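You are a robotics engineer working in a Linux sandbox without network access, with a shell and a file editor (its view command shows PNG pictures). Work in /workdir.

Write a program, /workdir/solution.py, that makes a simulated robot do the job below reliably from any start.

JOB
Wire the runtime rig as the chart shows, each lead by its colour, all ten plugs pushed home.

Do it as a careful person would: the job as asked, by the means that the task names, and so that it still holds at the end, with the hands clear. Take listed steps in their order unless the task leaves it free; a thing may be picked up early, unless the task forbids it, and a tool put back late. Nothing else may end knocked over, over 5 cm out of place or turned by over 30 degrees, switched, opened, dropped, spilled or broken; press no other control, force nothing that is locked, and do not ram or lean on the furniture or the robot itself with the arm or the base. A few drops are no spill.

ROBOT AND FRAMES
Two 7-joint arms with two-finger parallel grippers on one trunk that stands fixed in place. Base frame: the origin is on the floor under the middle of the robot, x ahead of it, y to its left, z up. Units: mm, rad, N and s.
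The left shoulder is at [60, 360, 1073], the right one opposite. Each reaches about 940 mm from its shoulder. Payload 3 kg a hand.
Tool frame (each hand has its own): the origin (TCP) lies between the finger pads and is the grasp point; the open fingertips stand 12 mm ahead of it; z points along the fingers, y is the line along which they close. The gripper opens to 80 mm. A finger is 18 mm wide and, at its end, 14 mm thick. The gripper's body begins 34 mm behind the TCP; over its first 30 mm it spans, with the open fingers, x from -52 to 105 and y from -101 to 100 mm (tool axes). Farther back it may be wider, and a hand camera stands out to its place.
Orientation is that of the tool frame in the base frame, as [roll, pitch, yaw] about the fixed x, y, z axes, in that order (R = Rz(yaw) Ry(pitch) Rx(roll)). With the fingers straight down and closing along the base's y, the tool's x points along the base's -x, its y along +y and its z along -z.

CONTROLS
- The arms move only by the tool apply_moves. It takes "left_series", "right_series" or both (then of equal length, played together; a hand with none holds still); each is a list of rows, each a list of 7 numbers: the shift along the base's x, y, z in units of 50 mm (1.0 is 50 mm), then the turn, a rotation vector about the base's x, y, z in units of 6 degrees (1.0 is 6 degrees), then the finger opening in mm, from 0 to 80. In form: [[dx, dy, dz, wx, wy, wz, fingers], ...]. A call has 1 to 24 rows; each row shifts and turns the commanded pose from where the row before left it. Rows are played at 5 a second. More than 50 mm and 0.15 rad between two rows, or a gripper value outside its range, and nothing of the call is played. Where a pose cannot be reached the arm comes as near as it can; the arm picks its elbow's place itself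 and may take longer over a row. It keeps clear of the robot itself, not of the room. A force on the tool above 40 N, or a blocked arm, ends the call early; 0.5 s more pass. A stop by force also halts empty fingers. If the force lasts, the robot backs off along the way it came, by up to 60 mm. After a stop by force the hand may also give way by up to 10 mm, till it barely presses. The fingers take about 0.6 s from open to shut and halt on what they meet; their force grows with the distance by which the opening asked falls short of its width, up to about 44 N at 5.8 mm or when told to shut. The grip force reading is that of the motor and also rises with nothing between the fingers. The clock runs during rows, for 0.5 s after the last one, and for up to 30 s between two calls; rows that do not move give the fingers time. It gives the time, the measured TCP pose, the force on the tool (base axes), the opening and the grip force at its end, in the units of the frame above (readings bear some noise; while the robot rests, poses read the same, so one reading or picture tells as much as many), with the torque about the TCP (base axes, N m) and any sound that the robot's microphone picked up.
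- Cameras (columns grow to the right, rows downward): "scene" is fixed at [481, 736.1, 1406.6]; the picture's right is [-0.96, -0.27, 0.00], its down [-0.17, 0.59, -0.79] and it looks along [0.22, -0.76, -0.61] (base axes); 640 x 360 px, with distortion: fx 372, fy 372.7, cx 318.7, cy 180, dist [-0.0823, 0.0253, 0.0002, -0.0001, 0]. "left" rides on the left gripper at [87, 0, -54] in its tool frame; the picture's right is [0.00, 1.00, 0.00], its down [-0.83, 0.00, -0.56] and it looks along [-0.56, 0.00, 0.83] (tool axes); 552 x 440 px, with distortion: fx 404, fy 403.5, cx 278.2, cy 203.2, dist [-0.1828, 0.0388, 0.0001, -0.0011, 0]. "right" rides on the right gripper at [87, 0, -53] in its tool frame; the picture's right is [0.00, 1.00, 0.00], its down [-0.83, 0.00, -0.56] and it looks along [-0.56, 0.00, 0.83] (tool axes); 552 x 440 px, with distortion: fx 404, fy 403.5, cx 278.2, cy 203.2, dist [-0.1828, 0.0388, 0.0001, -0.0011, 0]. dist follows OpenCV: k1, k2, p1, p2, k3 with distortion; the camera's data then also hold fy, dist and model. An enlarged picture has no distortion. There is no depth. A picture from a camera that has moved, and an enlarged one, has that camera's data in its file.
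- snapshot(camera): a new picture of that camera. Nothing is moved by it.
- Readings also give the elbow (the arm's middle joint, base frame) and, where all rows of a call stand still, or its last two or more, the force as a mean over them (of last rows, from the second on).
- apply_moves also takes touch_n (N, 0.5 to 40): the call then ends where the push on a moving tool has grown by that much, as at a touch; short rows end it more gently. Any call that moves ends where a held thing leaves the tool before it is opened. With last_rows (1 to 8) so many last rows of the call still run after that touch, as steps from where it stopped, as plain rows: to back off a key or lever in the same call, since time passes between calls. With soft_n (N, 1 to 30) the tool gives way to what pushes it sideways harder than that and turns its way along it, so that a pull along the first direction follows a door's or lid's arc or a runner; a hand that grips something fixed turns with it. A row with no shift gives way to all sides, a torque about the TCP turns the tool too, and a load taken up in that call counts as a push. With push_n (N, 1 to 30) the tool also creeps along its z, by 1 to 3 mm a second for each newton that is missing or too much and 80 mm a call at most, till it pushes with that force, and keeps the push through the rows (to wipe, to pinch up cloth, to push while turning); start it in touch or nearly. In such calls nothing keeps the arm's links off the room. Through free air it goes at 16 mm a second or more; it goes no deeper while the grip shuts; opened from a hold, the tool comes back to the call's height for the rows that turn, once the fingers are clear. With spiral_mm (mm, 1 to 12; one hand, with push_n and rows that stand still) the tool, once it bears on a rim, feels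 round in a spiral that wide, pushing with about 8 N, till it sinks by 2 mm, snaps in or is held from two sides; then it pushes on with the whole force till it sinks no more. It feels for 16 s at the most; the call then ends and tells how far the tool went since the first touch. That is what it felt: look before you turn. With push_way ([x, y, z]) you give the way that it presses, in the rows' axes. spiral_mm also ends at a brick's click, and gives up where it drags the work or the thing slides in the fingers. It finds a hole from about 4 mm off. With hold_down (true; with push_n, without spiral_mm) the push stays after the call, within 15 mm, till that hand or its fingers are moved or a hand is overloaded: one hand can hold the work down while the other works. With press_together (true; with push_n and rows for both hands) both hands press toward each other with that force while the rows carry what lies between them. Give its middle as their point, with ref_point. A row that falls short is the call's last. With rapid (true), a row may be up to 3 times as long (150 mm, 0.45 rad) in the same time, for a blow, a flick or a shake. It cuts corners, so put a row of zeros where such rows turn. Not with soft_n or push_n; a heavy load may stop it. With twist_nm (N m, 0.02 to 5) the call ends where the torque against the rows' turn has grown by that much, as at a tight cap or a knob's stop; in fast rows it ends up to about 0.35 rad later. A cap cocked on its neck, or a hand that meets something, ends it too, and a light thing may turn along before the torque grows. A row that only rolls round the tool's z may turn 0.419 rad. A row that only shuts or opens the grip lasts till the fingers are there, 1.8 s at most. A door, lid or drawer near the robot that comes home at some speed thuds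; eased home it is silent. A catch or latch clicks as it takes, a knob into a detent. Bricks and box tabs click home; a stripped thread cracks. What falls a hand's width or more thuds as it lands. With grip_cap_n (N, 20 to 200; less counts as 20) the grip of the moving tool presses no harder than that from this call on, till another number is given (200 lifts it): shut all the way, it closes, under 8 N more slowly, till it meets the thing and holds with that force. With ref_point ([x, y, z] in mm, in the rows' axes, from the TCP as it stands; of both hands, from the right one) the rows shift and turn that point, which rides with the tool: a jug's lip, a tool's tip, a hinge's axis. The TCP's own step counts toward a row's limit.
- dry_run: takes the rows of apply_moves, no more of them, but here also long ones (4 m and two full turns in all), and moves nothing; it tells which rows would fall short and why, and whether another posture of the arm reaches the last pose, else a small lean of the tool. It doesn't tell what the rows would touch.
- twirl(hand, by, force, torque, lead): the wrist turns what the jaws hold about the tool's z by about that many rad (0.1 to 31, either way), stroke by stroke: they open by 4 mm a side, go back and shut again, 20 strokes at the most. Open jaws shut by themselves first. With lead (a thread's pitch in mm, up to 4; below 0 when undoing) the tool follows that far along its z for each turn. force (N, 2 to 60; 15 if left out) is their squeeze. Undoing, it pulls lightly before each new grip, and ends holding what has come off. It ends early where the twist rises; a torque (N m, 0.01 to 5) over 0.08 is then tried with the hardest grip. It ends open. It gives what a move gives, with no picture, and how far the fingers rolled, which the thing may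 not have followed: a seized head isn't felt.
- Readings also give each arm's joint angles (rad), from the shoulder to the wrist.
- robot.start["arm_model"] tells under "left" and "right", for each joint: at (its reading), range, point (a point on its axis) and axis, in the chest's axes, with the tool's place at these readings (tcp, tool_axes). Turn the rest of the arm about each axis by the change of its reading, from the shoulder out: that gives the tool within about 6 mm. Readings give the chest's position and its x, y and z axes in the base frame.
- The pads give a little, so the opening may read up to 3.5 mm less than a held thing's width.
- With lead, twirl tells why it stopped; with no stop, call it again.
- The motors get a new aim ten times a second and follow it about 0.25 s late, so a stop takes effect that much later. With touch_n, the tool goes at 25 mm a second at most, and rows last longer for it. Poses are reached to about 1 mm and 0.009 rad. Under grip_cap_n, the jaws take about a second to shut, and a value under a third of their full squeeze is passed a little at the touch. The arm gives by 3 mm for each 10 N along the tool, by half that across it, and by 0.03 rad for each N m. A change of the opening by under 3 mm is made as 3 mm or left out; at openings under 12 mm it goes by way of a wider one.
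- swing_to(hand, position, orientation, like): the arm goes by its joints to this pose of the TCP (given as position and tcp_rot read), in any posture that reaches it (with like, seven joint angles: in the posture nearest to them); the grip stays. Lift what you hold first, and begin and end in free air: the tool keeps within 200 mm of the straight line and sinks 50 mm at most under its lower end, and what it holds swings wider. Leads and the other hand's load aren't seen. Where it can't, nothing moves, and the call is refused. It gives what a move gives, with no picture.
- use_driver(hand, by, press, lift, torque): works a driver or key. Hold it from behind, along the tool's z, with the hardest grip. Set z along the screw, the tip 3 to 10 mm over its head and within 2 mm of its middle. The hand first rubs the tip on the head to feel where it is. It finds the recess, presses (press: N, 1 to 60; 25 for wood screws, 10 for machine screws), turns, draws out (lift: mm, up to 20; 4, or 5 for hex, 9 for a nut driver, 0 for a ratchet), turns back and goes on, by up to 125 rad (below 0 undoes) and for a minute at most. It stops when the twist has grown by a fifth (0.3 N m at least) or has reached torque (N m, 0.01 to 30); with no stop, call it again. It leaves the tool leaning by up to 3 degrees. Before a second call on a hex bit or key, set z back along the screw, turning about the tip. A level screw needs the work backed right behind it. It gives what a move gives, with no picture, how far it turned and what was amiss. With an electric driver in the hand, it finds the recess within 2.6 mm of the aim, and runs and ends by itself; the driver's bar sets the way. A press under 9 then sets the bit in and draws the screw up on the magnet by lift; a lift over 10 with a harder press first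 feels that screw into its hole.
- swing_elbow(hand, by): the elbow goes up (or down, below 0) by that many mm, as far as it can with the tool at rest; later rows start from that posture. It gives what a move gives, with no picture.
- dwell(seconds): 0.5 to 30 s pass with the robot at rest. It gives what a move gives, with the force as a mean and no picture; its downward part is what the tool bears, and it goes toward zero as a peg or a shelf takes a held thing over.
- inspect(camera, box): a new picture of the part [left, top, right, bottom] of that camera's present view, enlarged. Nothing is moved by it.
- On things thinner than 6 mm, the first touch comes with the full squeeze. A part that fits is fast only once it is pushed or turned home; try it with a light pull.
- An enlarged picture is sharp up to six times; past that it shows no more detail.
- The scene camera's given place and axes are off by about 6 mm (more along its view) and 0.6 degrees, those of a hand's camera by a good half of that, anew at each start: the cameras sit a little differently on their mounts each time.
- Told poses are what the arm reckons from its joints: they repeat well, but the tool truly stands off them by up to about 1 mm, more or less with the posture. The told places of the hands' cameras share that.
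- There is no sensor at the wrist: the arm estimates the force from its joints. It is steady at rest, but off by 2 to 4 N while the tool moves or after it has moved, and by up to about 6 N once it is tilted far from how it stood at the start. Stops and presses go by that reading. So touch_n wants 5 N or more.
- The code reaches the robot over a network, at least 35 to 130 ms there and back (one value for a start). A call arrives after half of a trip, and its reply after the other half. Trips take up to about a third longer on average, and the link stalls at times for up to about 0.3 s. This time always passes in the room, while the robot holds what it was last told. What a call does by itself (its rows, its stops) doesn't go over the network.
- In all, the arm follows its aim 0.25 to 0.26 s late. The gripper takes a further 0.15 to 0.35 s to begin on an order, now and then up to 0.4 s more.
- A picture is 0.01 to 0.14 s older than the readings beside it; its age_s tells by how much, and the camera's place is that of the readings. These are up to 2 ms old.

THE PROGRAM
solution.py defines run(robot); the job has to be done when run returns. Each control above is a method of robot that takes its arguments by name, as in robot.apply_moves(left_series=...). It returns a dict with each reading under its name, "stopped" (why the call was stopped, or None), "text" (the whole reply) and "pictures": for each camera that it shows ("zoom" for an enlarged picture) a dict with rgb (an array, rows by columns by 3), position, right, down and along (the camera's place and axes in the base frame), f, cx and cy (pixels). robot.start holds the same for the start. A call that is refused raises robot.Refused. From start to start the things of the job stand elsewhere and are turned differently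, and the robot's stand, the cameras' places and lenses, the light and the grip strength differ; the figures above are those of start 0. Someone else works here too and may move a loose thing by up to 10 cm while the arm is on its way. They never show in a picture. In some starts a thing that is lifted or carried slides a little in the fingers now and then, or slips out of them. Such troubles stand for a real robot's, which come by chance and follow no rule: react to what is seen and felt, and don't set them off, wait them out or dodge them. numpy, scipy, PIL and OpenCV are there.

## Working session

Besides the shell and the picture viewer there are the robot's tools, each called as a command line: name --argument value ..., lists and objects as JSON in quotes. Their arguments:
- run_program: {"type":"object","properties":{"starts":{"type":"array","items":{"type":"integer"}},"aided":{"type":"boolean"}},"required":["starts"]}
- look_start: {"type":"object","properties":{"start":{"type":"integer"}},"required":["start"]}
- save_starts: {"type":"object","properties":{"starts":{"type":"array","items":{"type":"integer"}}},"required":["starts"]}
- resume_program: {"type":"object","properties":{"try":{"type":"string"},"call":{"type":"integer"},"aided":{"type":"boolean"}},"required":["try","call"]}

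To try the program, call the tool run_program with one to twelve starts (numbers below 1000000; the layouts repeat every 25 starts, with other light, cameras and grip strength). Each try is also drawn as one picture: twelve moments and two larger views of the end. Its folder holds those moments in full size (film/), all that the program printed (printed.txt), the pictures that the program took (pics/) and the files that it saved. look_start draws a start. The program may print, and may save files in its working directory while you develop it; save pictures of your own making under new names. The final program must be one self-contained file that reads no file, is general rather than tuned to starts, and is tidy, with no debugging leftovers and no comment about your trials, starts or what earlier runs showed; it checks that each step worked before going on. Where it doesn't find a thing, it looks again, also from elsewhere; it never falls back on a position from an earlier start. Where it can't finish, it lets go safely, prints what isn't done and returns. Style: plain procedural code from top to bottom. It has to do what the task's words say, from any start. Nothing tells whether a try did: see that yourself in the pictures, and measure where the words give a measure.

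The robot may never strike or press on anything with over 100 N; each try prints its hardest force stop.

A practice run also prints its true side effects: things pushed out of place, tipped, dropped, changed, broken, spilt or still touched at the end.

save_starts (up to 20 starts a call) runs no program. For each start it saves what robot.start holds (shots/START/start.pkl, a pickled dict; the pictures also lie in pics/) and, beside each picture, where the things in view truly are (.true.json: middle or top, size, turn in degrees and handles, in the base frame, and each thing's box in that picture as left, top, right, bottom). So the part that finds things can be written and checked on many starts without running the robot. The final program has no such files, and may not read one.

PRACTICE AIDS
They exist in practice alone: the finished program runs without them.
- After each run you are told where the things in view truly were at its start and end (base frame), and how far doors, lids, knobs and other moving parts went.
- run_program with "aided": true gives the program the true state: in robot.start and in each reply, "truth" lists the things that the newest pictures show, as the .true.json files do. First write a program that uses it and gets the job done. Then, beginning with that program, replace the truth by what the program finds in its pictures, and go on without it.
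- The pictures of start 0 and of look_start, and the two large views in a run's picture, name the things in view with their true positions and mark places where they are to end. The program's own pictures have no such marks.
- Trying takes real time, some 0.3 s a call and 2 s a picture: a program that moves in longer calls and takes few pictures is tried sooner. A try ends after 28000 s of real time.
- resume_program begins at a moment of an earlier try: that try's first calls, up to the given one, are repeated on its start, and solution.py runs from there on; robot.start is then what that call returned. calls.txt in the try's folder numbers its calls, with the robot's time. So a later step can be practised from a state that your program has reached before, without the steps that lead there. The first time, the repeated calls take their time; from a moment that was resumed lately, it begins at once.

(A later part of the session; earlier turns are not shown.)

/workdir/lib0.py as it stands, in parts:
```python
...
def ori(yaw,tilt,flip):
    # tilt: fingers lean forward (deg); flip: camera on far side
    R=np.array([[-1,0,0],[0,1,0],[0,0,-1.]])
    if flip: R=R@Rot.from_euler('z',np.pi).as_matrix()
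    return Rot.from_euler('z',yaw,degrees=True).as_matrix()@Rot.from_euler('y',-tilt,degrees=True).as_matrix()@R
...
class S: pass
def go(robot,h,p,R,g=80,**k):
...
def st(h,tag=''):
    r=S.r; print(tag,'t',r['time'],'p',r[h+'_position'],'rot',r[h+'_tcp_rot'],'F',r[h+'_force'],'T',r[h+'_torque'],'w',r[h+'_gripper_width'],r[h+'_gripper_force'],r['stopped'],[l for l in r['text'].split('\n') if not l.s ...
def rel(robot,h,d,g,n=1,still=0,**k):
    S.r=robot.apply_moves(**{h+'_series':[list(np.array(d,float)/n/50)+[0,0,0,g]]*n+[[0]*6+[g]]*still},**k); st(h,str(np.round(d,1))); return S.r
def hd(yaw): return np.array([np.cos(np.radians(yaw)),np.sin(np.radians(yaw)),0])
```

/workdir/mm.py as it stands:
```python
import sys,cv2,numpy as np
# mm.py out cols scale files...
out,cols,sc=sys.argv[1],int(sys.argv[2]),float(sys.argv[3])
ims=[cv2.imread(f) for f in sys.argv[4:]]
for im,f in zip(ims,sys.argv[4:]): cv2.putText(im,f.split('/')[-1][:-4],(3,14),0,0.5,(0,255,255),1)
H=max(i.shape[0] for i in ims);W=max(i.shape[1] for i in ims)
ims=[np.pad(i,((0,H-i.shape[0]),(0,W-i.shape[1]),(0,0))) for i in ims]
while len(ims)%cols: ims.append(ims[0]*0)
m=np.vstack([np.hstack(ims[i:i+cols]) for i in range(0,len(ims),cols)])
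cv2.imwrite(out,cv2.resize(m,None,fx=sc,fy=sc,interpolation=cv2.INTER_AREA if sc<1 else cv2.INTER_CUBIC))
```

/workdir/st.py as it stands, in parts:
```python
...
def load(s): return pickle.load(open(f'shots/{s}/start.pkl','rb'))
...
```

run_program --starts '[0]' --aided true

```text
start 0: the program ran to its end; ended at 48 s after 45 calls; force stops 0; side effects: rig red lead a is still touched; picture: runs/006_start0/film.png
truly, at the start (base frame, mm): black lead middle [557.0, 136.0, 744.0]; black plug middle [651.0, 181.0, 746.0], turned -81.0 degrees; black plug middle [658.0, 117.0, 746.0], turned -85.0 degrees; red lead middle [594.0, 327.0, 743.0]; red plug middle [697.0, 339.0, 746.0], turned -102.0 degrees; red plug middle [684.0, 274.0, 746.0], turned -102.0 degrees; yellow lead middle [613.0, 72.0, 743.0]; yellow plug middle [711.0, 52.0, 746.0], turned -120.0 degrees; yellow plug middle [678.0, -5.0, 746.0], turned -122.0 degrees; green lead middle [512.0, -197.0, 742.0]; green plug middle [614.0, -189.0, 746.0], turned -105.0 degrees; green plug middle [597.0, -253.0, 746.0], turned -105.0 degrees; white lead middle [591.0, -142.0, 743.0]; white plug middle [672.0, -93.0, 746.0], turned -67.0 degrees; white plug middle [698.0, -154.0, 746.0], turned -67.0 degrees; bench supply middle [850.0, 304.0, 795.0], turned -79.0 degrees
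truly, at the end (base frame, mm): black lead middle [557.0, 136.0, 744.0]; black plug middle [651.0, 181.0, 746.0], turned -81.0 degrees; black plug middle [658.0, 117.0, 746.0], turned -85.0 degrees; red lead middle [657.0, 223.0, 756.0]; red plug middle [756.0, 257.0, 781.0], turned -78.0 degrees; red plug middle [727.0, 269.0, 746.0], turned -38.0 degrees; yellow lead middle [613.0, 72.0, 743.0]; yellow plug middle [711.0, 52.0, 746.0], turned -120.0 degrees; yellow plug middle [678.0, -5.0, 746.0], turned -122.0 degrees; green lead middle [512.0, -197.0, 742.0]; green plug middle [614.0, -189.0, 746.0], turned -105.0 degrees; green plug middle [597.0, -253.0, 746.0], turned -105.0 degrees; white lead middle [591.0, -142.0, 743.0]; white plug middle [672.0, -93.0, 746.0], turned -67.0 degrees; white plug middle [698.0, -154.0, 746.0], turned -67.0 degrees; bench supply middle [850.0, 304.0, 795.0], turned -79.0 degrees
hanged by as much as was asked; the commanded pose now lies on the row's line, as far along as the tool got"]
[0 0 1] t 27.4 p [690.0, 340.7, 756.2] rot [-3.138, -0.73, -0.208] F [-0.5, -0.4, 0.9] T [0.08, -0.12, 0.04] w 30.0 0.0 None []
[0 0 0] t 29.4 p [690.0, 340.6, 756.1] rot [-3.138, -0.73, -0.208] F [-0.5, -0.4, 0.9] T [0.07, -0.12, 0.04] w 10.6 43.7 None []
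[ 0  0 34] t 30.6 p [689.1, 340.1, 790.0] rot [-3.138, -0.73, -0.206] F [-0.1, 0.1, -1.7] T [-0.02, -0.24, 0.02] w 10.6 44.2 None []
left t 32.6 err [0.6 0.1 0.1] [-0.002  0.005 -0.003] q [-0.761, 1.037, 0.977, 2.033, -2.257, 0.822, -1.255] F [0.2, 1.2, -0.2] []
left t 33.9 err [ 0.4 -0.8 -0.5] [-0.003 -0.001 -0.   ] q [-0.719, 1.101, 0.958, 1.883, -2.21, 0.78, -1.363] F [-0.6, -0.4, 0.7] []
 t 33.9 p [732.2, 251.2, 789.5] rot [-3.138, -0.733, 0.19] F [-0.6, -0.4, 0.7] T [-0.08, -0.08, 0.08] w 10.6 44.0 None []
[2.  0.4 0. ] t 35.1 p [733.8, 252.2, 789.5] rot [-3.138, -0.733, 0.19] F [-0.8, -0.4, 0.9] T [-0.08, -0.02, 0.15] w 10.6 44.5 None []
[2.  0.4 0. ] t 36.3 p [735.7, 252.6, 789.4] rot [-3.138, -0.733, 0.19] F [-1.5, -0.1, 0.3] T [-0.07, -0.14, 0.1] w 10.6 43.6 None []
[2.  0.4 0. ] t 37.4 p [737.9, 253.4, 789.5] rot [-3.138, -0.733, 0.19] F [-1.9, -0.4, 0.2] T [-0.08, -0.2, 0.07] w 10.6 43.8 None []
[2.  0.4 0. ] t 38.5 p [738.7, 253.5, 790.0] rot [-3.138, -0.733, 0.19] F [-5.1, -0.6, 1.3] T [-0.05, -0.16, 0.1] w 10.6 44.1 None []
[2.  0.4 0. ] t 39.7 p [741.6, 254.3, 790.6] rot [-3.138, -0.736, 0.19] F [-1.4, 0.0, 2.9] T [-0.13, -0.27, 0.09] w 10.6 44.2 None []
[2.  0.4 0. ] t 40.9 p [742.5, 254.3, 790.0] rot [-3.136, -0.735, 0.192] F [-5.6, 1.5, 3.3] T [-0.17, -0.26, 0.06] w 10.6 44.6 None []
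[2.  0.4 0. ] t 42.0 p [743.8, 254.6, 789.8] rot [-3.138, -0.731, 0.192] F [-6.4, 0.7, 1.7] T [-0.25, -0.17, -0.01] w 10.6 44.2 None []
[2.  0.4 0. ] t 43.1 p [745.5, 254.7, 789.8] rot [-3.138, -0.73, 0.194] F [-8.4, 1.4, 2.1] T [-0.22, -0.11, 0.01] w 10.8 44.4 None []
[2.  0.4 0. ] t 44.3 p [746.6, 255.1, 790.0] rot [-3.14, -0.728, 0.192] F [-8.6, 0.3, 1.6] T [-0.18, -0.04, 0.03] w 10.8 43.6 None []
[2.  0.4 0. ] t 45.5 p [746.7, 255.0, 790.1] rot [-3.138, -0.724, 0.194] F [-15.7, 1.9, 2.6] T [-0.15, -0.01, 0.11] w 10.8 44.3 None []
[2.  0.4 0. ] t 46.6 p [748.1, 255.5, 790.5] rot [-3.138, -0.724, 0.194] F [-16.8, 2.6, 3.1] T [-0.14, 0.01, 0.11] w 10.8 43.9 None []
[2.  0.4 0. ] t 47.7 p [749.6, 255.5, 790.4] rot [-3.138, -0.723, 0.192] F [-19.4, 2.4, 4.3] T [-0.09, 0.04, 0.13] w 11.2 44.4 None []
```

```bash
cd /workdir; d=$(ls -d runs/* | tail -1); cat $d/printed.txt | cut -c1-260; python3 mm.py tmp/a.png 4 0.8 $(ls $d/pics/*.png | grep -v 000_)
```

```text
left t 3.4 err [ 0.3 -0.7  0.7] [ 0.002 -0.002 -0.   ] q [0.059, 0.169, 0.145, 2.189, -0.033, 0.787, -1.347] F [0.4, 0.5, 0.3] []
left t 6.7 err [ 0.3 -1.  -0.9] [-0.002  0.002 -0.002] q [-0.075, 0.176, 0.281, 2.192, -0.072, 0.78, -2.887] F [0.1, 1.9, 0.9] []
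left t 11.7 err [ 0.3 -0.2 -0.5] [-0.004 -0.     0.002] q [-1.124, 0.784, 1.103, 2.32, -2.374, 0.408, -1.452] F [-0.6, -0.8, 0.3] []
[0.  0.3 0. ] t 12.4 p [600.2, 280.1, 859.9] rot [-3.138, -0.732, -0.215] F [-0.2, -0.9, 0.2] T [0.11, -0.18, 0.09] w 30.0 0.1 None []
[0.  0.3 0. ] t 13.1 p [599.8, 281.4, 859.7] rot [-3.138, -0.732, -0.215] F [0.4, -1.7, 0.0] T [0.19, -0.14, 0.12] w 30.0 0.1 None []
[0.  0.3 0. ] t 13.9 p [599.8, 281.3, 859.7] rot [-3.138, -0.732, -0.215] F [0.3, -1.9, 0.0] T [0.19, -0.15, 0.14] w 30.0 0.0 None []
[0.  0.3 0. ] t 14.7 p [599.8, 281.3, 859.7] rot [-3.138, -0.732, -0.215] F [0.1, -2.0, 0.0] T [0.21, -0.16, 0.15] w 30.0 0.1 None []
[ 0.  -0.3  0. ] t 15.4 p [599.8, 281.3, 859.7] rot [-3.138, -0.732, -0.215] F [0.4, -1.9, 0.0] T [0.19, -0.14, 0.14] w 30.0 0.0 None []
[ 0.  -0.3  0. ] t 16.1 p [599.8, 281.3, 859.7] rot [-3.138, -0.732, -0.215] F [0.2, -1.8, -0.1] T [0.18, -0.17, 0.13] w 30.0 0.0 None []
[ 0.  -0.3  0. ] t 16.9 p [599.8, 281.3, 859.7] rot [-3.138, -0.732, -0.215] F [0.3, -1.9, 0.0] T [0.19, -0.15, 0.14] w 30.0 0.0 None []
[ 0.  -0.3  0. ] t 17.6 p [600.3, 279.9, 859.8] rot [-3.138, -0.732, -0.215] F [0.7, -0.4, 0.4] T [0.06, -0.07, -0.01] w 30.0 0.1 None []
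[0.  0.  0.3] t 18.4 p [600.3, 280.0, 859.8] rot [-3.138, -0.732, -0.215] F [0.5, -0.4, 0.1] T [0.05, -0.1, 0.01] w 30.0 0.1 None []
[0.  0.  0.3] t 19.1 p [600.3, 280.0, 859.8] rot [-3.138, -0.732, -0.215] F [0.5, -0.3, 0.4] T [0.05, -0.08, 0.0] w 30.0 0.1 None []
[0.  0.  0.3] t 19.9 p [600.3, 280.0, 859.8] rot [-3.138, -0.732, -0.215] F [0.6, -0.5, 0.3] T [0.06, -0.09, 0.01] w 30.0 0.1 None []
[0 0 0] t 21.2 p [600.3, 280.0, 859.8] rot [-3.138, -0.732, -0.215] F [0.6, -0.6, 0.3] T [0.07, -0.08, 0.01] w 30.0 0.1 None []
left t 22.8 err [0.4 0.6 0.1] [ 0.006 -0.001  0.004] q [-0.946, 1.045, 0.859, 1.927, -2.403, 0.279, -1.614] F [-0.2, -1.0, 1.6] []
left t 23.6 err [ 0.  -0.6  0.7] [-0.003 -0.    -0.006] q [-0.934, 1.101, 0.85, 1.906, -2.459, 0.316, -1.59] F [-0.3, -0.9, 1.3] []
 t 23.6 p [690.2, 339.9, 762.7] rot [-3.138, -0.732, -0.206] F [-0.3, -0.9, 1.3] T [0.09, -0.09, 0.01] w 30.0 0.0 None []
[  0   0 -12] t 26.2 p [690.1, 340.6, 755.0] rot [-3.138, -0.73, -0.206] F [-0.9, -0.7, 1.5] T [0.09, -0.1, 0.11] w 30.0 0.1 stopped in row 10 (left hand): the force on the tool changed by as much as was asked; the commanded pose now lies on the row's line, as
[0 0 1] t 27.4 p [690.0, 340.7, 756.2] rot [-3.138, -0.73, -0.208] F [-0.5, -0.4, 0.9] T [0.08, -0.12, 0.04] w 30.0 0.0 None []
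[0 0 0] t 29.4 p [690.0, 340.6, 756.1] rot [-3.138, -0.73, -0.208] F [-0.5, -0.4, 0.9] T [0.07, -0.12, 0.04] w 10.6 43.7 None []
[ 0  0 34] t 30.6 p [689.1, 340.1, 790.0] rot [-3.138, -0.73, -0.206] F [-0.1, 0.1, -1.7] T [-0.02, -0.24, 0.02] w 10.6 44.2 None []
left t 32.6 err [0.6 0.1 0.1] [-0.002  0.005 -0.003] q [-0.761, 1.037, 0.977, 2.033, -2.257, 0.822, -1.255] F [0.2, 1.2, -0.2] []
left t 33.9 err [ 0.4 -0.8 -0.5] [-0.003 -0.001 -0.   ] q [-0.719, 1.101, 0.958, 1.883, -2.21, 0.78, -1.363] F [-0.6, -0.4, 0.7] []
 t 33.9 p [732.2, 251.2, 789.5] rot [-3.138, -0.733, 0.19] F [-0.6, -0.4, 0.7] T [-0.08, -0.08, 0.08] w 10.6 44.0 None []
[2.  0.4 0. ] t 35.1 p [733.8, 252.2, 789.5] rot [-3.138, -0.733, 0.19] F [-0.8, -0.4, 0.9] T [-0.08, -0.02, 0.15] w 10.6 44.5 None []
[2.  0.4 0. ] t 36.3 p [735.7, 252.6, 789.4] rot [-3.138, -0.733, 0.19] F [-1.5, -0.1, 0.3] T [-0.07, -0.14, 0.1] w 10.6 43.6 None []
[2.  0.4 0. ] t 37.4 p [737.9, 253.4, 789.5] rot [-3.138, -0.733, 0.19] F [-1.9, -0.4, 0.2] T [-0.08, -0.2, 0.07] w 10.6 43.8 None []
[2.  0.4 0. ] t 38.5 p [738.7, 253.5, 790.0] rot [-3.138, -0.733, 0.19] F [-5.1, -0.6, 1.3] T [-0.05, -0.16, 0.1] w 10.6 44.1 None []
[2.  0.4 0. ] t 39.7 p [741.6, 254.3, 790.6] rot [-3.138, -0.736, 0.19] F [-1.4, 0.0, 2.9] T [-0.13, -0.27, 0.09] w 10.6 44.2 None []
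[2.  0.4 0. ] t 40.9 p [742.5, 254.3, 790.0] rot [-3.136, -0.735, 0.192] F [-5.6, 1.5, 3.3] T [-0.17, -0.26, 0.06] w 10.6 44.6 None []
[2.  0.4 0. ] t 42.0 p [743.8, 254.6, 789.8] rot [-3.138, -0.731, 0.192] F [-6.4, 0.7, 1.7] T [-0.25, -0.17, -0.01] w 10.6 44.2 None []
[2.  0.4 0. ] t 43.1 p [745.5, 254.7, 789.8] rot [-3.138, -0.73, 0.194] F [-8.4, 1.4, 2.1] T [-0.22, -0.11, 0.01] w 10.8 44.4 None []
[2.  0.4 0. ] t 44.3 p [746.6, 255.1, 790.0] rot [-3.14, -0.728, 0.192] F [-8.6, 0.3, 1.6] T [-0.18, -0.04, 0.03] w 10.8 43.6 None []
[2.  0.4 0. ] t 45.5 p [746.7, 255.0, 790.1] rot [-3.138, -0.724, 0.194] F [-15.7, 1.9, 2.6] T [-0.15, -0.01, 0.11] w 10.8 44.3 None []
[2.  0.4 0. ] t 46.6 p [748.1, 255.5, 790.5] rot [-3.138, -0.724, 0.194] F [-16.8, 2.6, 3.1] T [-0.14, 0.01, 0.11] w 10.8 43.9 None []
[2.  0.4 0. ] t 47.7 p [749.6, 255.5, 790.4] rot [-3.138, -0.723, 0.192] F [-19.4, 2.4, 4.3] T [-0.09, 0.04, 0.13] w 11.2 44.4 None []
```

View /workdir/tmp/a.png

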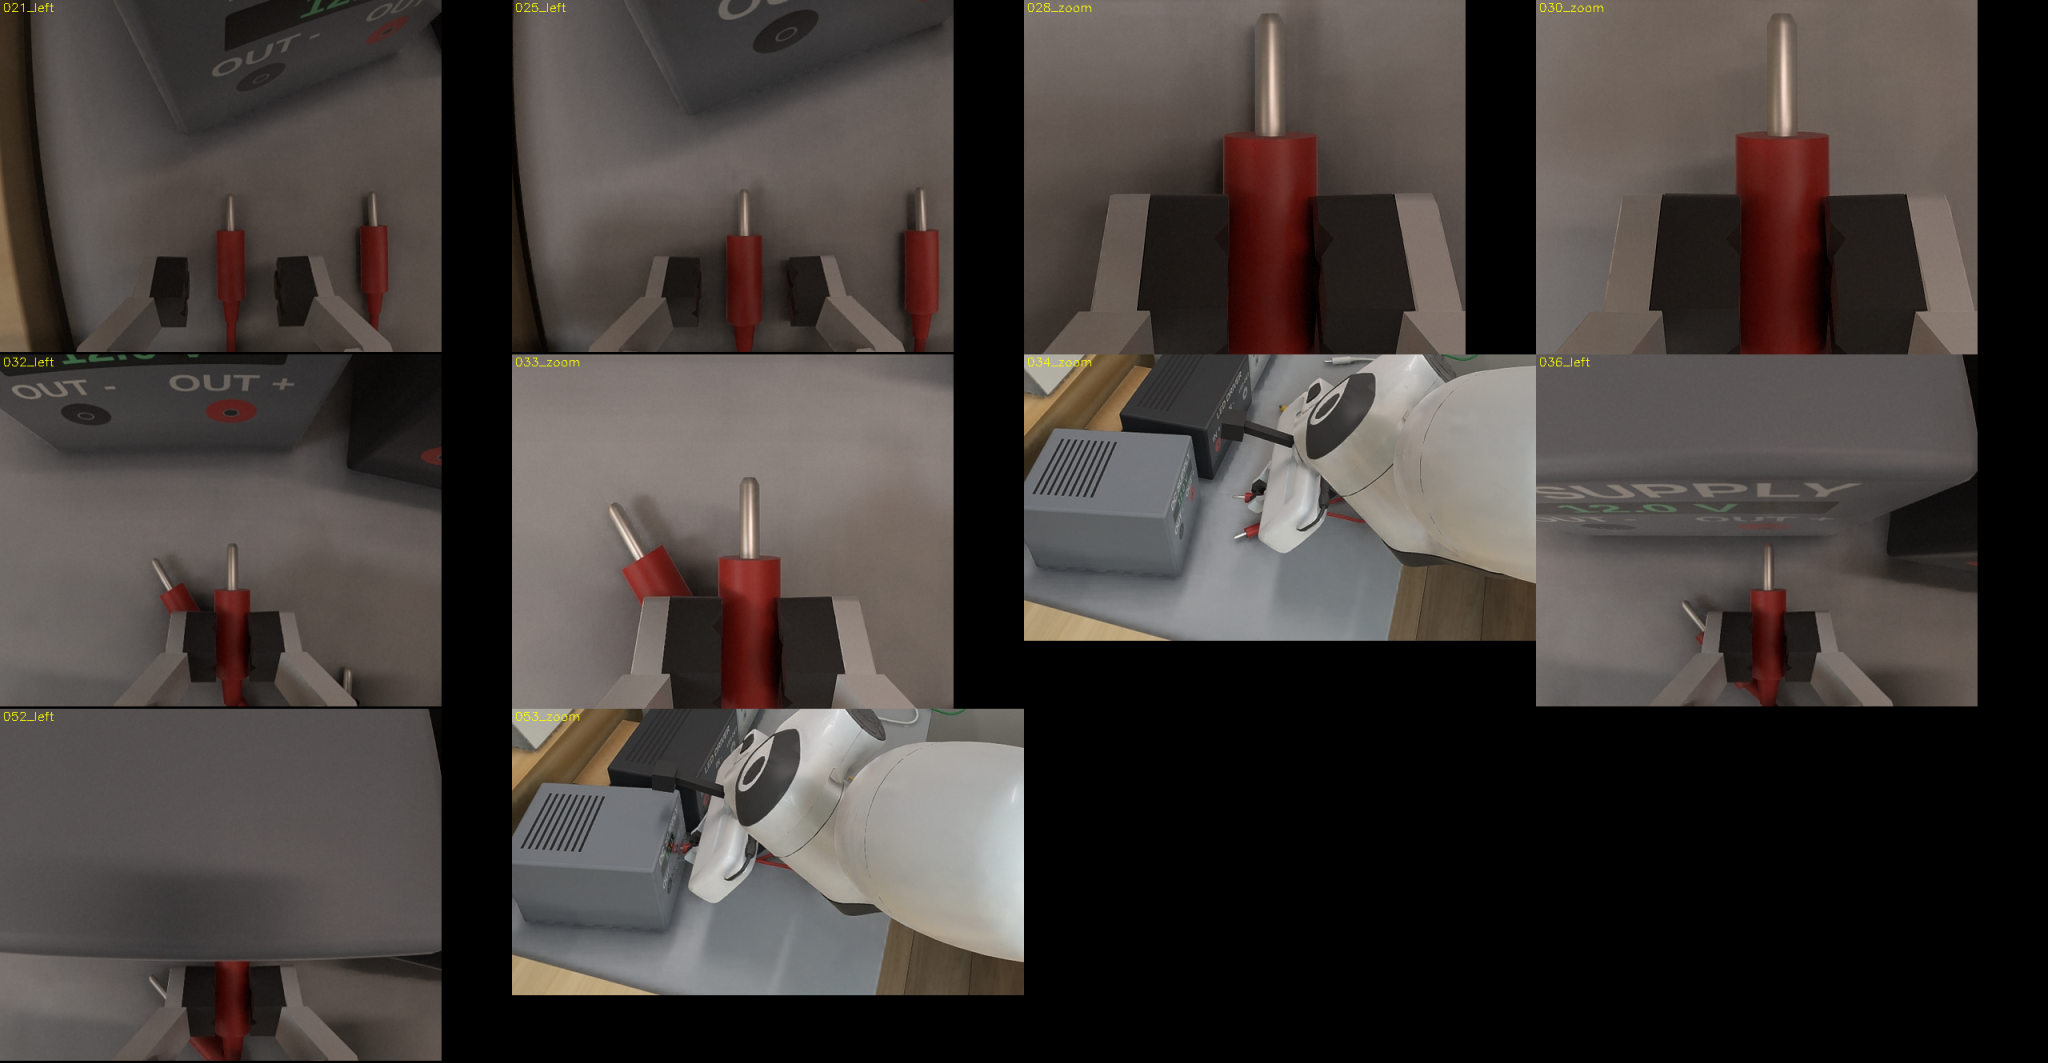

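```bash
cd /workdir
cat >> lib0.py <<'E'
def plugs(robot,name,cams=('scene',)):
    out={}
    for c in cams:
        for t in robot.snapshot(camera=c)['truth']:
            if t['name']==name+' plug': out[tuple(t['centre'])]=(t['centre'],(t['yaw']+90+180)%360-180,t['tilt'])
    return list(out.values())
E
cat lib0.py > solution.py; cat >> solution.py <<'E'
def run(robot):
    S.r=robot.start; h='left'
    go(robot,h,[600,250,950],ori(-90,0,0))
    go(robot,h,[600,250,950],ori(0,0,1))
    go(robot,h,[600,280,860],ori(-12,42,1),30,astep=0.06)
    P=np.array([697,339,746.])+hd(-12)*(14-21)
    go(robot,h,P+[0,0,40],ori(-12,42,1),30)
    go(robot,h,P+[0,0,10],ori(-12,42,1),30)
    rel(robot,h,[0,0,0],0,1,3)
    rel(robot,h,[0,0,34],0,3)
    def show(p,yaw):
        go(robot,h,p,ori(yaw,42,1),0,step=15,astep=0.06)
        r=robot.inspect(camera='scene',box=[220,180,440,360])
        print('   ',p,yaw,[(t['centre'],t['yaw']+90,t['tilt']) for t in r['truth'] if t['name']=='red plug'])
    show([620,340,790],-12)
    show([620,340,790],0)
    show([720,340,790],0)
    show([620,340,790],0)
    show([620,400,790],0)
    show([620,340,790],0)
    show([620,340,850],0)
    show([620,340,920],0)
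    show([620,340,790],0)
    show([620,260,790],0)
    K=np.array([772.0,259.8+2,790+1.5])
    show(K-hd(11)*(35+40),11)
    go(robot,h,K-hd(11)*(35+3),ori(11,42,1),0,step=20,astep=0.06);st(h)
    rel(robot,h,[0,0,0],0,1,2,push_n=30,spiral_mm=5,push_way=list(hd(11)))
    print(S.r['text'])
    rel(robot,h,[0,0,0],0,1,2)
    r=robot.inspect(camera='scene',box=[220,180,440,360])
    print([(t['centre'],t['yaw']+90,t['tilt']) for t in r['truth'] if t['name']=='red plug'])
E
```

```text
(no output)
```

run_program --starts '[0]' --aided true

```text
start 0: the program ran to its end; ended at 52 s after 33 calls; force stops 0; side effects: rig supply is still touched; picture: runs/007_start0/film.png
truly, at the start (base frame, mm): black lead middle [557.0, 136.0, 744.0]; black plug middle [651.0, 181.0, 746.0], turned -81.0 degrees; black plug middle [658.0, 117.0, 746.0], turned -85.0 degrees; red lead middle [594.0, 327.0, 743.0]; red plug middle [697.0, 339.0, 746.0], turned -102.0 degrees; red plug middle [684.0, 274.0, 746.0], turned -102.0 degrees; yellow lead middle [613.0, 72.0, 743.0]; yellow plug middle [711.0, 52.0, 746.0], turned -120.0 degrees; yellow plug middle [678.0, -5.0, 746.0], turned -122.0 degrees; green lead middle [512.0, -197.0, 742.0]; green plug middle [614.0, -189.0, 746.0], turned -105.0 degrees; green plug middle [597.0, -253.0, 746.0], turned -105.0 degrees; white lead middle [591.0, -142.0, 743.0]; white plug middle [672.0, -93.0, 746.0], turned -67.0 degrees; white plug middle [698.0, -154.0, 746.0], turned -67.0 degrees; bench supply middle [850.0, 304.0, 795.0], turned -79.0 degrees
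truly, at the end (base frame, mm): black lead middle [557.0, 136.0, 744.0]; black plug middle [651.0, 181.0, 746.0], turned -81.0 degrees; black plug middle [658.0, 117.0, 746.0], turned -85.0 degrees; red lead middle [594.0, 327.0, 743.0]; red plug middle [697.0, 339.0, 746.0], turned -102.0 degrees; red plug middle [684.0, 274.0, 746.0], turned -102.0 degrees; yellow lead middle [613.0, 72.0, 743.0]; yellow plug middle [711.0, 52.0, 746.0], turned -120.0 degrees; yellow plug middle [678.0, -5.0, 746.0], turned -122.0 degrees; green lead middle [512.0, -197.0, 742.0]; green plug middle [614.0, -189.0, 746.0], turned -105.0 degrees; green plug middle [597.0, -253.0, 746.0], turned -105.0 degrees; white lead middle [591.0, -142.0, 743.0]; white plug middle [672.0, -93.0, 746.0], turned -67.0 degrees; white plug middle [698.0, -154.0, 746.0], turned -67.0 degrees; bench supply middle [850.0, 304.0, 795.0], turned -79.0 degrees
746.0], -12.0, 90)]
left t 25.7 err [-0.8 -0.3  0.7] [-0.003 -0.002  0.001] q [0.257, 0.267, -0.222, 2.574, -0.033, -0.424, -3.044] F [1.2, -0.4, 0.1] []
    [620, 340, 920] 0 [([697.0, 339.0, 746.0], -12.0, 90), ([684.0, 274.0, 746.0], -12.0, 90)]
left t 27.3 err [ 0.1  0.  66.4] [-0.003 -0.002 -0.   ] q [0.192, 0.471, -0.155, 2.52, -0.024, -0.576, -3.035] F [1.0, -0.1, 1.6] []
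    [620, 340, 790] 0 [([697.0, 339.0, 746.0], -12.0, 90), ([684.0, 274.0, 746.0], -12.0, 90)]
left t 28.1 err [ 0.8 73.3 61.7] [-0.    -0.008 -0.   ] q [0.209, 0.483, -0.154, 2.512, -0.009, -0.569, -3.032] F [1.4, 0.6, 0.8] []
    [620, 260, 790] 0 [([697.0, 339.0, 746.0], -12.0, 90), ([684.0, 274.0, 746.0], -12.0, 90)]
left t 30.5 err [-0.4  0.2  0.3] [ 0.     0.    -0.002] q [0.644, 0.826, -0.339, 2.105, 0.503, -0.4, -2.99] F [-0.5, -0.3, 0.9] []
    [698.37796124 247.48932535 791.5       ] 11 [([697.0, 339.0, 746.0], -12.0, 90), ([684.0, 274.0, 746.0], -12.0, 90)]
left t 31.5 err [-0.4 -0.9 -0.6] [-0.001 -0.    -0.001] q [0.614, 0.881, -0.361, 1.983, 0.469, -0.328, -2.978] F [-0.9, 0.8, 0.8] []
 t 31.5 p [734.3, 253.6, 790.9] rot [-3.14, -0.733, 0.192] F [-0.9, 0.8, 0.8] T [-0.14, -0.2, -0.02] w 0.0 34.1 None []
[0 0 0] t 50.5 p [758.3, 255.1, 793.7] rot [-3.14, -0.729, 0.19] F [-8.6, 0.1, 0.9] T [-0.07, -0.06, -0.03] w 0.0 34.0 None ['the left tool went since the first touch: [0.6, -2.5, 4.1]']
time: 50.5
left_position: [758.3, 255.1, 793.7]
left_tcp_rot: [-3.14, -0.729, 0.19]
left_force: [-8.6, 0.1, 0.9]
left_mean force: [-6.88, -1.44, 0.77]
left_torque: [-0.07, -0.06, -0.03]
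left_gripper_width: 0.0
left_gripper_force: 34.0
left_joint angles: [0.613, 0.916, -0.4, 1.906, 0.403, -0.265, -2.913]
left_elbow: [321.1, 216.0, 1204.9]
right_position: [469.3, -212.6, 1110.2]
right_tcp_rot: [-3.14, 0.0, -3.14]
right_force: [0.6, 1.1, 1.0]
right_mean force: [0.56, 1.28, 0.91]
right_torque: [-0.2, 0.04, 0.12]
right_gripper_width: 80.0
right_gripper_force: 0.1
right_joint angles: [0.204, -0.374, 0.129, 2.358, 0.049, 1.154, 0.302]
right_elbow: [19.9, -357.1, 1397.2]
left joints allow a turn about the tool's z of: [2.793, -6.283]
the left tool went since the first touch: [0.6, -2.5, 4.1]
chest position: [-0.4, -0.1, 1072.9]
chest axes: [[1.0, 0.0, 0.0002], [0.0, 1.0, 0.0], [-0.0002, 0.0, 1.0]]
[0 0 0] t 51.6 p [758.4, 255.0, 793.7] rot [-3.14, -0.729, 0.19] F [-8.4, 0.1, 0.8] T [-0.07, -0.07, -0.03] w 0.0 34.2 None []
[([697.0, 339.0, 746.0], -12.0, 90), ([684.0, 274.0, 746.0], -12.0, 90)]
```

```bash
cd /workdir; d=$(ls -d runs/* | tail -1); grep -v '^left t\|^right_\|^chest' $d/printed.txt | cut -c1-460; python3 mm.py tmp/a.png 4 0.7 $(ls $d/pics/*.png | grep -v 000_)
```

```text
[0 0 0] t 13.6 p [616.5, 290.7, 845.4] rot [3.134, -0.721, -0.206] F [0.5, -0.7, 0.5] T [0.1, -0.11, 0.05] w 0.0 34.4 None []
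[ 0  0 34] t 14.7 p [616.6, 290.2, 879.1] rot [3.134, -0.719, -0.206] F [0.2, -0.7, -0.3] T [0.04, -0.18, -0.12] w 0.0 34.0 None []
    [620, 340, 790] -12 [([697.0, 339.0, 746.0], -12.0, 90), ([684.0, 274.0, 746.0], -12.0, 90)]
    [620, 340, 790] 0 [([697.0, 339.0, 746.0], -12.0, 90), ([684.0, 274.0, 746.0], -12.0, 90)]
    [720, 340, 790] 0 [([697.0, 339.0, 746.0], -12.0, 90), ([684.0, 274.0, 746.0], -12.0, 90)]
    [620, 340, 790] 0 [([697.0, 339.0, 746.0], -12.0, 90), ([684.0, 274.0, 746.0], -12.0, 90)]
    [620, 400, 790] 0 [([697.0, 339.0, 746.0], -12.0, 90), ([684.0, 274.0, 746.0], -12.0, 90)]
    [620, 340, 790] 0 [([697.0, 339.0, 746.0], -12.0, 90), ([684.0, 274.0, 746.0], -12.0, 90)]
    [620, 340, 850] 0 [([697.0, 339.0, 746.0], -12.0, 90), ([684.0, 274.0, 746.0], -12.0, 90)]
    [620, 340, 920] 0 [([697.0, 339.0, 746.0], -12.0, 90), ([684.0, 274.0, 746.0], -12.0, 90)]
    [620, 340, 790] 0 [([697.0, 339.0, 746.0], -12.0, 90), ([684.0, 274.0, 746.0], -12.0, 90)]
    [620, 260, 790] 0 [([697.0, 339.0, 746.0], -12.0, 90), ([684.0, 274.0, 746.0], -12.0, 90)]
    [698.37796124 247.48932535 791.5       ] 11 [([697.0, 339.0, 746.0], -12.0, 90), ([684.0, 274.0, 746.0], -12.0, 90)]
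 t 31.5 p [734.3, 253.6, 790.9] rot [-3.14, -0.733, 0.192] F [-0.9, 0.8, 0.8] T [-0.14, -0.2, -0.02] w 0.0 34.1 None []
[0 0 0] t 50.5 p [758.3, 255.1, 793.7] rot [-3.14, -0.729, 0.19] F [-8.6, 0.1, 0.9] T [-0.07, -0.06, -0.03] w 0.0 34.0 None ['the left tool went since the first touch: [0.6, -2.5, 4.1]']
time: 50.5
left_position: [758.3, 255.1, 793.7]
left_tcp_rot: [-3.14, -0.729, 0.19]
left_force: [-8.6, 0.1, 0.9]
left_mean force: [-6.88, -1.44, 0.77]
left_torque: [-0.07, -0.06, -0.03]
left_gripper_width: 0.0
left_gripper_force: 34.0
left_joint angles: [0.613, 0.916, -0.4, 1.906, 0.403, -0.265, -2.913]
left_elbow: [321.1, 216.0, 1204.9]
left joints allow a turn about the tool's z of: [2.793, -6.283]
the left tool went since the first touch: [0.6, -2.5, 4.1]
[0 0 0] t 51.6 p [758.4, 255.0, 793.7] rot [-3.14, -0.729, 0.19] F [-8.4, 0.1, 0.8] T [-0.07, -0.07, -0.03] w 0.0 34.2 None []
[([697.0, 339.0, 746.0], -12.0, 90), ([684.0, 274.0, 746.0], -12.0, 90)]
```

View /workdir/tmp/a.png

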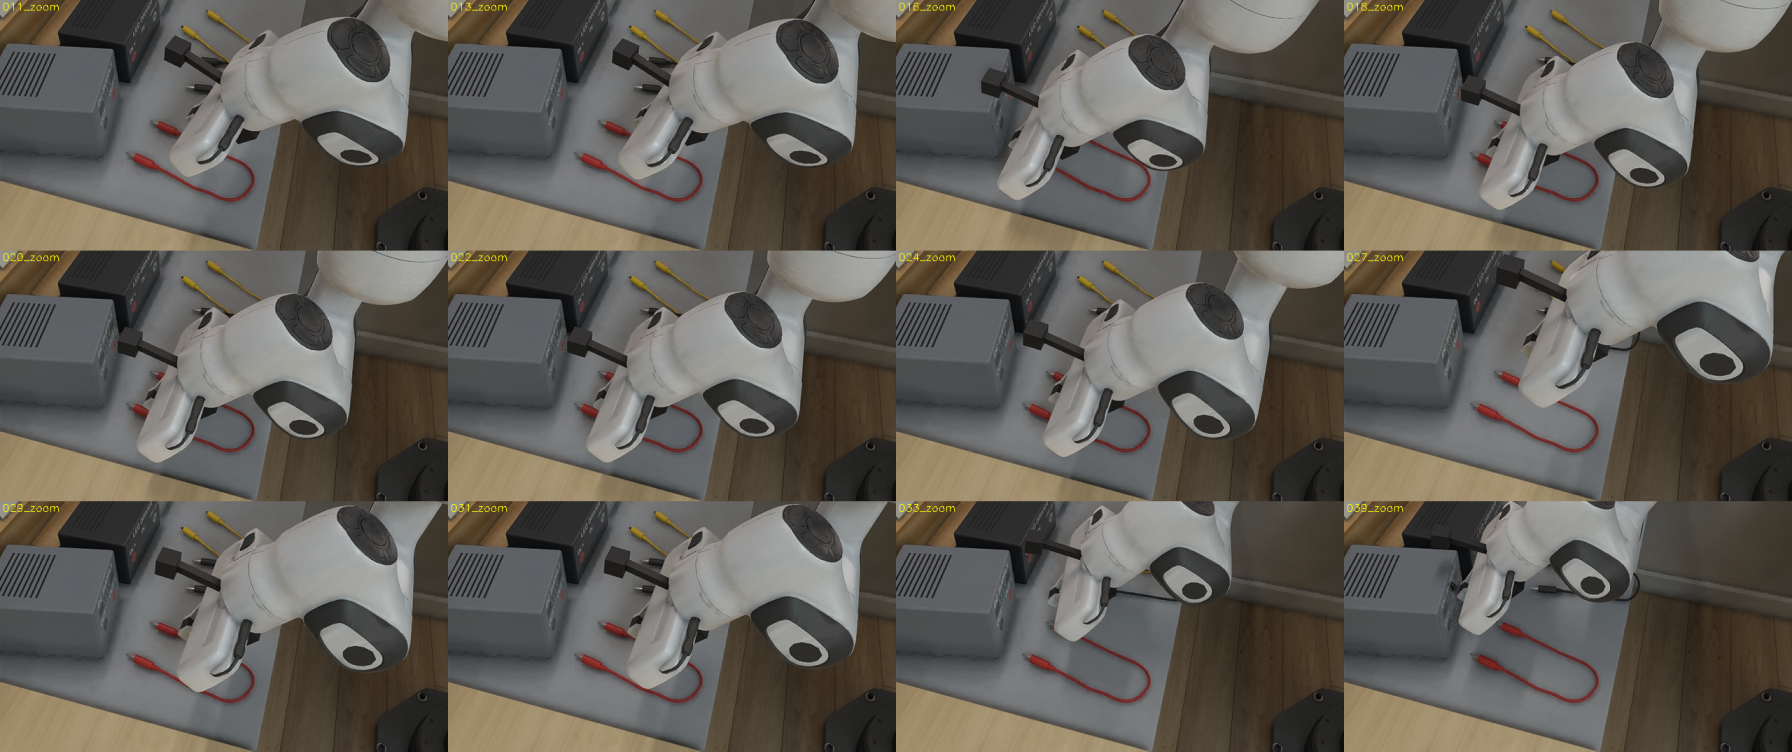

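```bash
cd /workdir
cat > kin.py <<'E'
import numpy as np, pickle
from scipy.spatial.transform import Rotation as Rot
from lib0 import ori
d=pickle.load(open('/workdir/shots/0/start.pkl','rb')); M=d['arm_model']; CH=np.array(d['chest position'])
def rodr(a,t):
    K=np.array([[0,-a[2],a[1]],[a[2],0,-a[0]],[-a[1],a[0],0]]); return np.eye(3)+np.sin(t)*K+(1-np.cos(t))*K@K
def fk(h,q):
    m=M[h]; R=np.eye(3); t=np.zeros(3); P=[];A=[]
    for i in range(7):
        a=np.array(m['axis'][i]); a/=np.linalg.norm(a); p=np.array(m['point'][i])
        P.append(R@p+t+CH); A.append(R@a)
        Ri=rodr(a,q[i]-m['at'][i]); t=t+R@(p-Ri@p); R=R@Ri
    return R@np.array(m['tcp'])+t+CH, R@np.array(m['tool_axes']).T, np.array(P), np.array(A)
def jac(p,P,A): return np.vstack([np.cross(A,p-P).T/300,A.T])
def ik(h,p,R,q,ey=None,n=60):
    q=np.array(q,float); lim=np.array(M[h]['range'])
    for i in range(n):
        p0,R0,P,A=fk(h,q); e=np.r_[(p-p0)/300,Rot.from_matrix(R@R0.T).as_rotvec()]; J=jac(p0,P,A)
        if ey is not None:
            Je=np.zeros(7); Je[:3]=np.cross(A[:3],P[3]-P[:3])[:,1]/300; J=np.vstack([J,Je]); e=np.r_[e,(ey-P[3,1])/300]
        if np.abs(e).max()<1e-4: break
        dq=J.T@np.linalg.solve(J@J.T+1e-4*np.eye(len(e)),e); q=q+dq*min(1,0.3/np.abs(dq).max())
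    return q,np.abs(e).max()<2e-3,np.minimum(q-lim[:,0],lim[:,1]-q),np.linalg.svd(J[:6],compute_uv=False)[-1],P[3]
E
python3 - <<'E'
from kin import *
from cam import *
np.set_printoptions(precision=2,suppress=True,linewidth=200)
print(fk('left',[-0.719, 1.101, 0.958, 1.883, -2.21, 0.78, -1.363])[0], fk('right',[-0.379, 0.668, 0.534, 2.063, -2.285, 0.37, -0.995])[0])
for name,q0,eys in (('out',[-0.719, 1.101, 0.958, 1.883, -2.21, 0.78, -1.363],(480,560,620)),):
  for ey in eys:
    print(name,ey)
    for x,y in ((520,330),(750,330),(520,100),(750,100),(600,-50),(750,-50)):
        o=[]
        for yaw in (-60,-30,0,30,60):
            q=q0
            for f in np.linspace(0.2,1,5):
                q,ok,mg,sv,el=ik('left',np.array([732,251,790])*(1-f)+f*np.array([x,y,756]),ori(11*(1-f)+f*yaw,42,1),q,570*(1-f)+f*ey)
            o.append(f"{'ok' if ok else 'NO'} m{mg.min():5.2f}(j{mg.argmin()+1}) s{sv:.2f} q5{q[4]:5.1f} q6{q[5]:5.2f}")
        print((x,y),' | '.join(o))
# wall
p=d['pictures']['right']
def ray(p,uv):
    K=np.array([[p['f'],0,p['cx']],[0,p.get('fy',p['f']),p['cy']],[0,0,1]]); x=cv2.undistortPoints(np.array([[uv]],float),K,p.get('dist'))[0,0]
    return p['right']*x[0]+p['down']*x[1]+p['along']
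for uv in ((3,88),(60,230),(140,420),(278,72),(500,85)):
    r=ray(p,uv); print(uv,p['position']+r*(740-p['position'][2])/r[2])
E
```

```text
[732.27 252.07 789.24] [ 650.22 -231.11  800.89]
out 480
(520, 330) ok m-1.82(j5) s0.22 q5 -4.7 q6 0.32 | ok m-0.76(j5) s0.29 q5 -3.6 q6 0.31 | ok m 0.01(j5) s0.37 q5 -2.9 q6 0.57 | ok m 0.53(j4) s0.43 q5 -2.3 q6 0.89 | ok m 0.62(j4) s0.51 q5 -1.9 q6 1.20
(750, 330) ok m-1.39(j7) s0.34 q5  0.6 q6 0.34 | ok m 0.30(j5) s0.20 q5 -2.6 q6-0.25 | ok m 0.54(j5) s0.23 q5 -2.3 q6 0.28 | ok m 0.70(j2) s0.40 q5 -2.1 q6 0.80 | ok m 0.49(j2) s0.48 q5 -1.9 q6 1.34
(520, 100) ok m 0.04(j5) s0.34 q5 -2.8 q6 0.07 | ok m 0.19(j5) s0.38 q5 -2.7 q6 0.58 | ok m 0.45(j5) s0.50 q5 -2.4 q6 1.11 | ok m 0.25(j2) s0.55 q5 -2.3 q6 1.73 | NO m 0.10(j2) s0.52 q5 -1.9 q6 2.13
(750, 100) ok m 0.19(j7) s0.27 q5 -1.3 q6 0.32 | ok m 0.19(j2) s0.29 q5 -2.2 q6 0.49 | ok m-0.12(j2) s0.50 q5 -2.6 q6 1.14 | NO m-0.11(j2) s0.49 q5 -2.6 q6 1.70 | NO m-0.01(j2) s0.41 q5 -2.2 q6 2.02
(600, -50) NO m 0.04(j2) s0.39 q5 -2.1 q6 0.55 | NO m-0.11(j2) s0.52 q5 -2.6 q6 1.03 | NO m-0.26(j2) s0.57 q5 -2.7 q6 1.70 | NO m-0.25(j2) s0.50 q5 -2.3 q6 2.31 | NO m 0.21(j2) s0.42 q5 -1.6 q6 2.13
(750, -50) NO m-0.32(j2) s0.31 q5 -2.1 q6 0.83 | NO m-0.06(j2) s0.43 q5 -2.3 q6 0.87 | NO m-0.02(j2) s0.46 q5 -2.4 q6 1.41 | NO m-0.03(j2) s0.43 q5 -2.3 q6 1.89 | NO m 0.06(j2) s0.34 q5 -1.8 q6 2.21
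out 560
(520, 330) ok m-2.04(j5) s0.13 q5 -4.9 q6 0.04 | ok m-0.43(j5) s0.37 q5 -3.3 q6 0.22 | ok m 0.09(j5) s0.41 q5 -2.8 q6 0.66 | ok m 0.49(j4) s0.48 q5 -2.4 q6 1.10 | ok m 0.60(j4) s0.52 q5 -2.0 q6 1.50
(750, 330) ok m-0.73(j7) s0.43 q5 -0.3 q6 0.28 | ok m 0.45(j2) s0.12 q5 -1.8 q6 0.07 | ok m 0.47(j2) s0.32 q5 -2.3 q6 0.54 | ok m 0.31(j2) s0.51 q5 -2.3 q6 1.14 | NO m-0.05(j2) s0.50 q5 -2.5 q6 1.82
(520, 100) ok m 0.40(j2) s0.27 q5 -2.3 q6 0.28 | ok m 0.23(j5) s0.42 q5 -2.6 q6 0.76 | ok m 0.07(j2) s0.52 q5 -2.7 q6 1.44 | NO m-0.20(j2) s0.53 q5 -2.5 q6 2.16 | NO m-0.05(j2) s0.54 q5 -1.9 q6 2.33
(750, 100) NO m-0.01(j2) s0.39 q5 -1.7 q6 0.56 | NO m-0.04(j2) s0.44 q5 -2.3 q6 0.73 | NO m 0.18(j2) s0.53 q5 -2.4 q6 1.12 | NO m-0.05(j2) s0.50 q5 -2.5 q6 1.84 | NO m 0.05(j2) s0.43 q5 -1.9 q6 2.14
(600, -50) NO m-0.13(j2) s0.30 q5 -2.2 q6 0.75 | NO m-0.15(j2) s0.48 q5 -2.6 q6 1.17 | NO m-0.06(j2) s0.57 q5 -2.5 q6 1.78 | NO m 0.01(j2) s0.50 q5 -1.9 q6 2.16 | NO m 0.30(j2) s0.44 q5 -1.4 q6 2.08
(750, -50) NO m-0.07(j2) s0.27 q5 -2.0 q6 0.68 | NO m 0.03(j2) s0.47 q5 -2.3 q6 0.92 | NO m 0.03(j2) s0.49 q5 -2.3 q6 1.54 | NO m-0.17(j2) s0.45 q5 -2.3 q6 2.26 | NO m 0.23(j2) s0.35 q5 -1.6 q6 2.04
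out 620
(520, 330) ok m-0.59(j7) s0.31 q5 -0.6 q6-0.12 | ok m-0.06(j5) s0.39 q5 -2.9 q6 0.23 | ok m 0.13(j5) s0.42 q5 -2.7 q6 0.75 | ok m 0.40(j5) s0.50 q5 -2.5 q6 1.29 | ok m 0.22(j2) s0.51 q5 -2.3 q6 1.86
(750, 330) NO m-0.18(j2) s0.35 q5 -1.6 q6 0.79 | NO m 0.00(j2) s0.22 q5 -2.0 q6 0.53 | NO m-0.02(j2) s0.38 q5 -2.5 q6 0.89 | NO m-0.29(j2) s0.57 q5 -2.7 q6 1.52 | NO m 0.02(j2) s0.50 q5 -2.4 q6 1.89
(520, 100) NO m-0.07(j2) s0.30 q5 -2.2 q6 0.66 | NO m-0.02(j2) s0.48 q5 -2.7 q6 0.97 | NO m-0.12(j2) s0.52 q5 -2.7 q6 1.63 | NO m 0.22(j2) s0.52 q5 -2.0 q6 1.98 | NO m 0.15(j2) s0.54 q5 -1.6 q6 2.20
(750, 100) NO m-0.01(j2) s0.41 q5 -1.8 q6 0.61 | NO m-0.30(j2) s0.39 q5 -2.4 q6 0.97 | NO m 0.03(j2) s0.53 q5 -2.4 q6 1.28 | NO m 0.02(j2) s0.49 q5 -2.2 q6 1.86 | NO m 0.27(j2) s0.44 q5 -1.7 q6 1.95
(600, -50) NO m 0.02(j2) s0.44 q5 -2.1 q6 0.66 | NO m-0.08(j2) s0.49 q5 -2.5 q6 1.20 | NO m 0.05(j2) s0.52 q5 -2.2 q6 1.78 | NO m 0.09(j2) s0.49 q5 -1.6 q6 2.23 | NO m-0.14(j2) s0.43 q5 -1.6 q6 2.50
(750, -50) NO m 0.03(j2) s0.41 q5 -1.9 q6 0.65 | NO m 0.03(j2) s0.49 q5 -2.3 q6 0.98 | NO m 0.03(j2) s0.49 q5 -2.3 q6 1.64 | NO m-0.21(j2) s0.47 q5 -2.2 q6 2.34 | NO m 0.31(j2) s0.40 q5 -1.5 q6 1.99
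(3, 88) [ 510.5  -533.06  740.  ]
(60, 230) [ 719.24 -520.63  740.  ]
(140, 420) [1274.52 -528.03  740.  ]
(278, 72) [ 505.02 -212.76  740.  ]
(500, 85) [510.9   38.04 740.  ]
```

```bash
cd /workdir; head -8 runs/007_start0/printed.txt | cut -c1-200
python3 - <<'E'
s=open('solution.py').read()
s=s.replace("""    go(robot,h,[600,250,950],ori(-90,0,0))
    go(robot,h,[600,250,950],ori(0,0,1))
    go(robot,h,[600,280,860],ori(-12,42,1),30,astep=0.06)
""","""    S.r=robot.swing_to(hand=h,position=[600,280,960],orientation=list(Rot.from_matrix(ori(-12,42,1)).as_euler('xyz')),like=[-1.124, 0.784, 1.103, 2.32, -2.374, 0.408, -1.452]); st(h); print(S.r['left_joint angles'])
    S.r=robot.swing_to(hand=h,position=[600,280,860],orientation=list(Rot.from_matrix(ori(-12,42,1)).as_euler('xyz')),like=[-1.124, 0.784, 1.103, 2.32, -2.374, 0.408, -1.452]); st(h); print(S.r['left_joint angles'])
""").replace("print(S.r['text'])","pass")
open('solution.py','w').write(s)
E
```

```text
left t 3.4 err [ 0.4 -0.2  0.6] [0.    0.    0.004] q [0.058, 0.169, 0.145, 2.189, -0.033, 0.787, -1.349] F [0.5, 0.8, 0.5] []
left t 6.7 err [ 0.3 -1.   0.6] [-0.002  0.003  0.002] q [-0.075, 0.173, 0.281, 2.192, -0.07, 0.784, -2.892] F [0.2, 2.1, 0.7] []
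left t 10.1 err [1.1 0.7 0. ] [ 0.003 -0.013  0.002] q [-0.072, 0.44, 0.197, 2.566, -0.016, -0.572, -3.257] F [0.2, -0.6, -0.1] []
left t 10.8 err [-88.9 -60.4  74. ] [ 0.003 -0.013  0.002] q [-0.07, 0.44, 0.197, 2.564, -0.017, -0.571, -3.255] F [1.0, -0.6, -0.4] []
left t 11.6 err [-73.5 -50.1  89.4] [ 0.003 -0.013  0.004] q [-0.211, 0.518, 0.328, 2.505, 0.052, -0.571, -3.389] F [-0.7, -0.3, -0.3] []
[0 0 0] t 13.6 p [616.5, 290.7, 845.4] rot [3.134, -0.721, -0.206] F [0.5, -0.7, 0.5] T [0.1, -0.11, 0.05] w 0.0 34.4 None []
[ 0  0 34] t 14.7 p [616.6, 290.2, 879.1] rot [3.134, -0.719, -0.206] F [0.2, -0.7, -0.3] T [0.04, -0.18, -0.12] w 0.0 34.0 None []
left t 16.1 err [ -1.1 -27.8  53.2] [ 0.003 -0.013  0.002] q [-0.26, 0.525, 0.309, 2.501, -0.037, -0.567, -3.358] F [1.4, -0.6, 1.0] []
```

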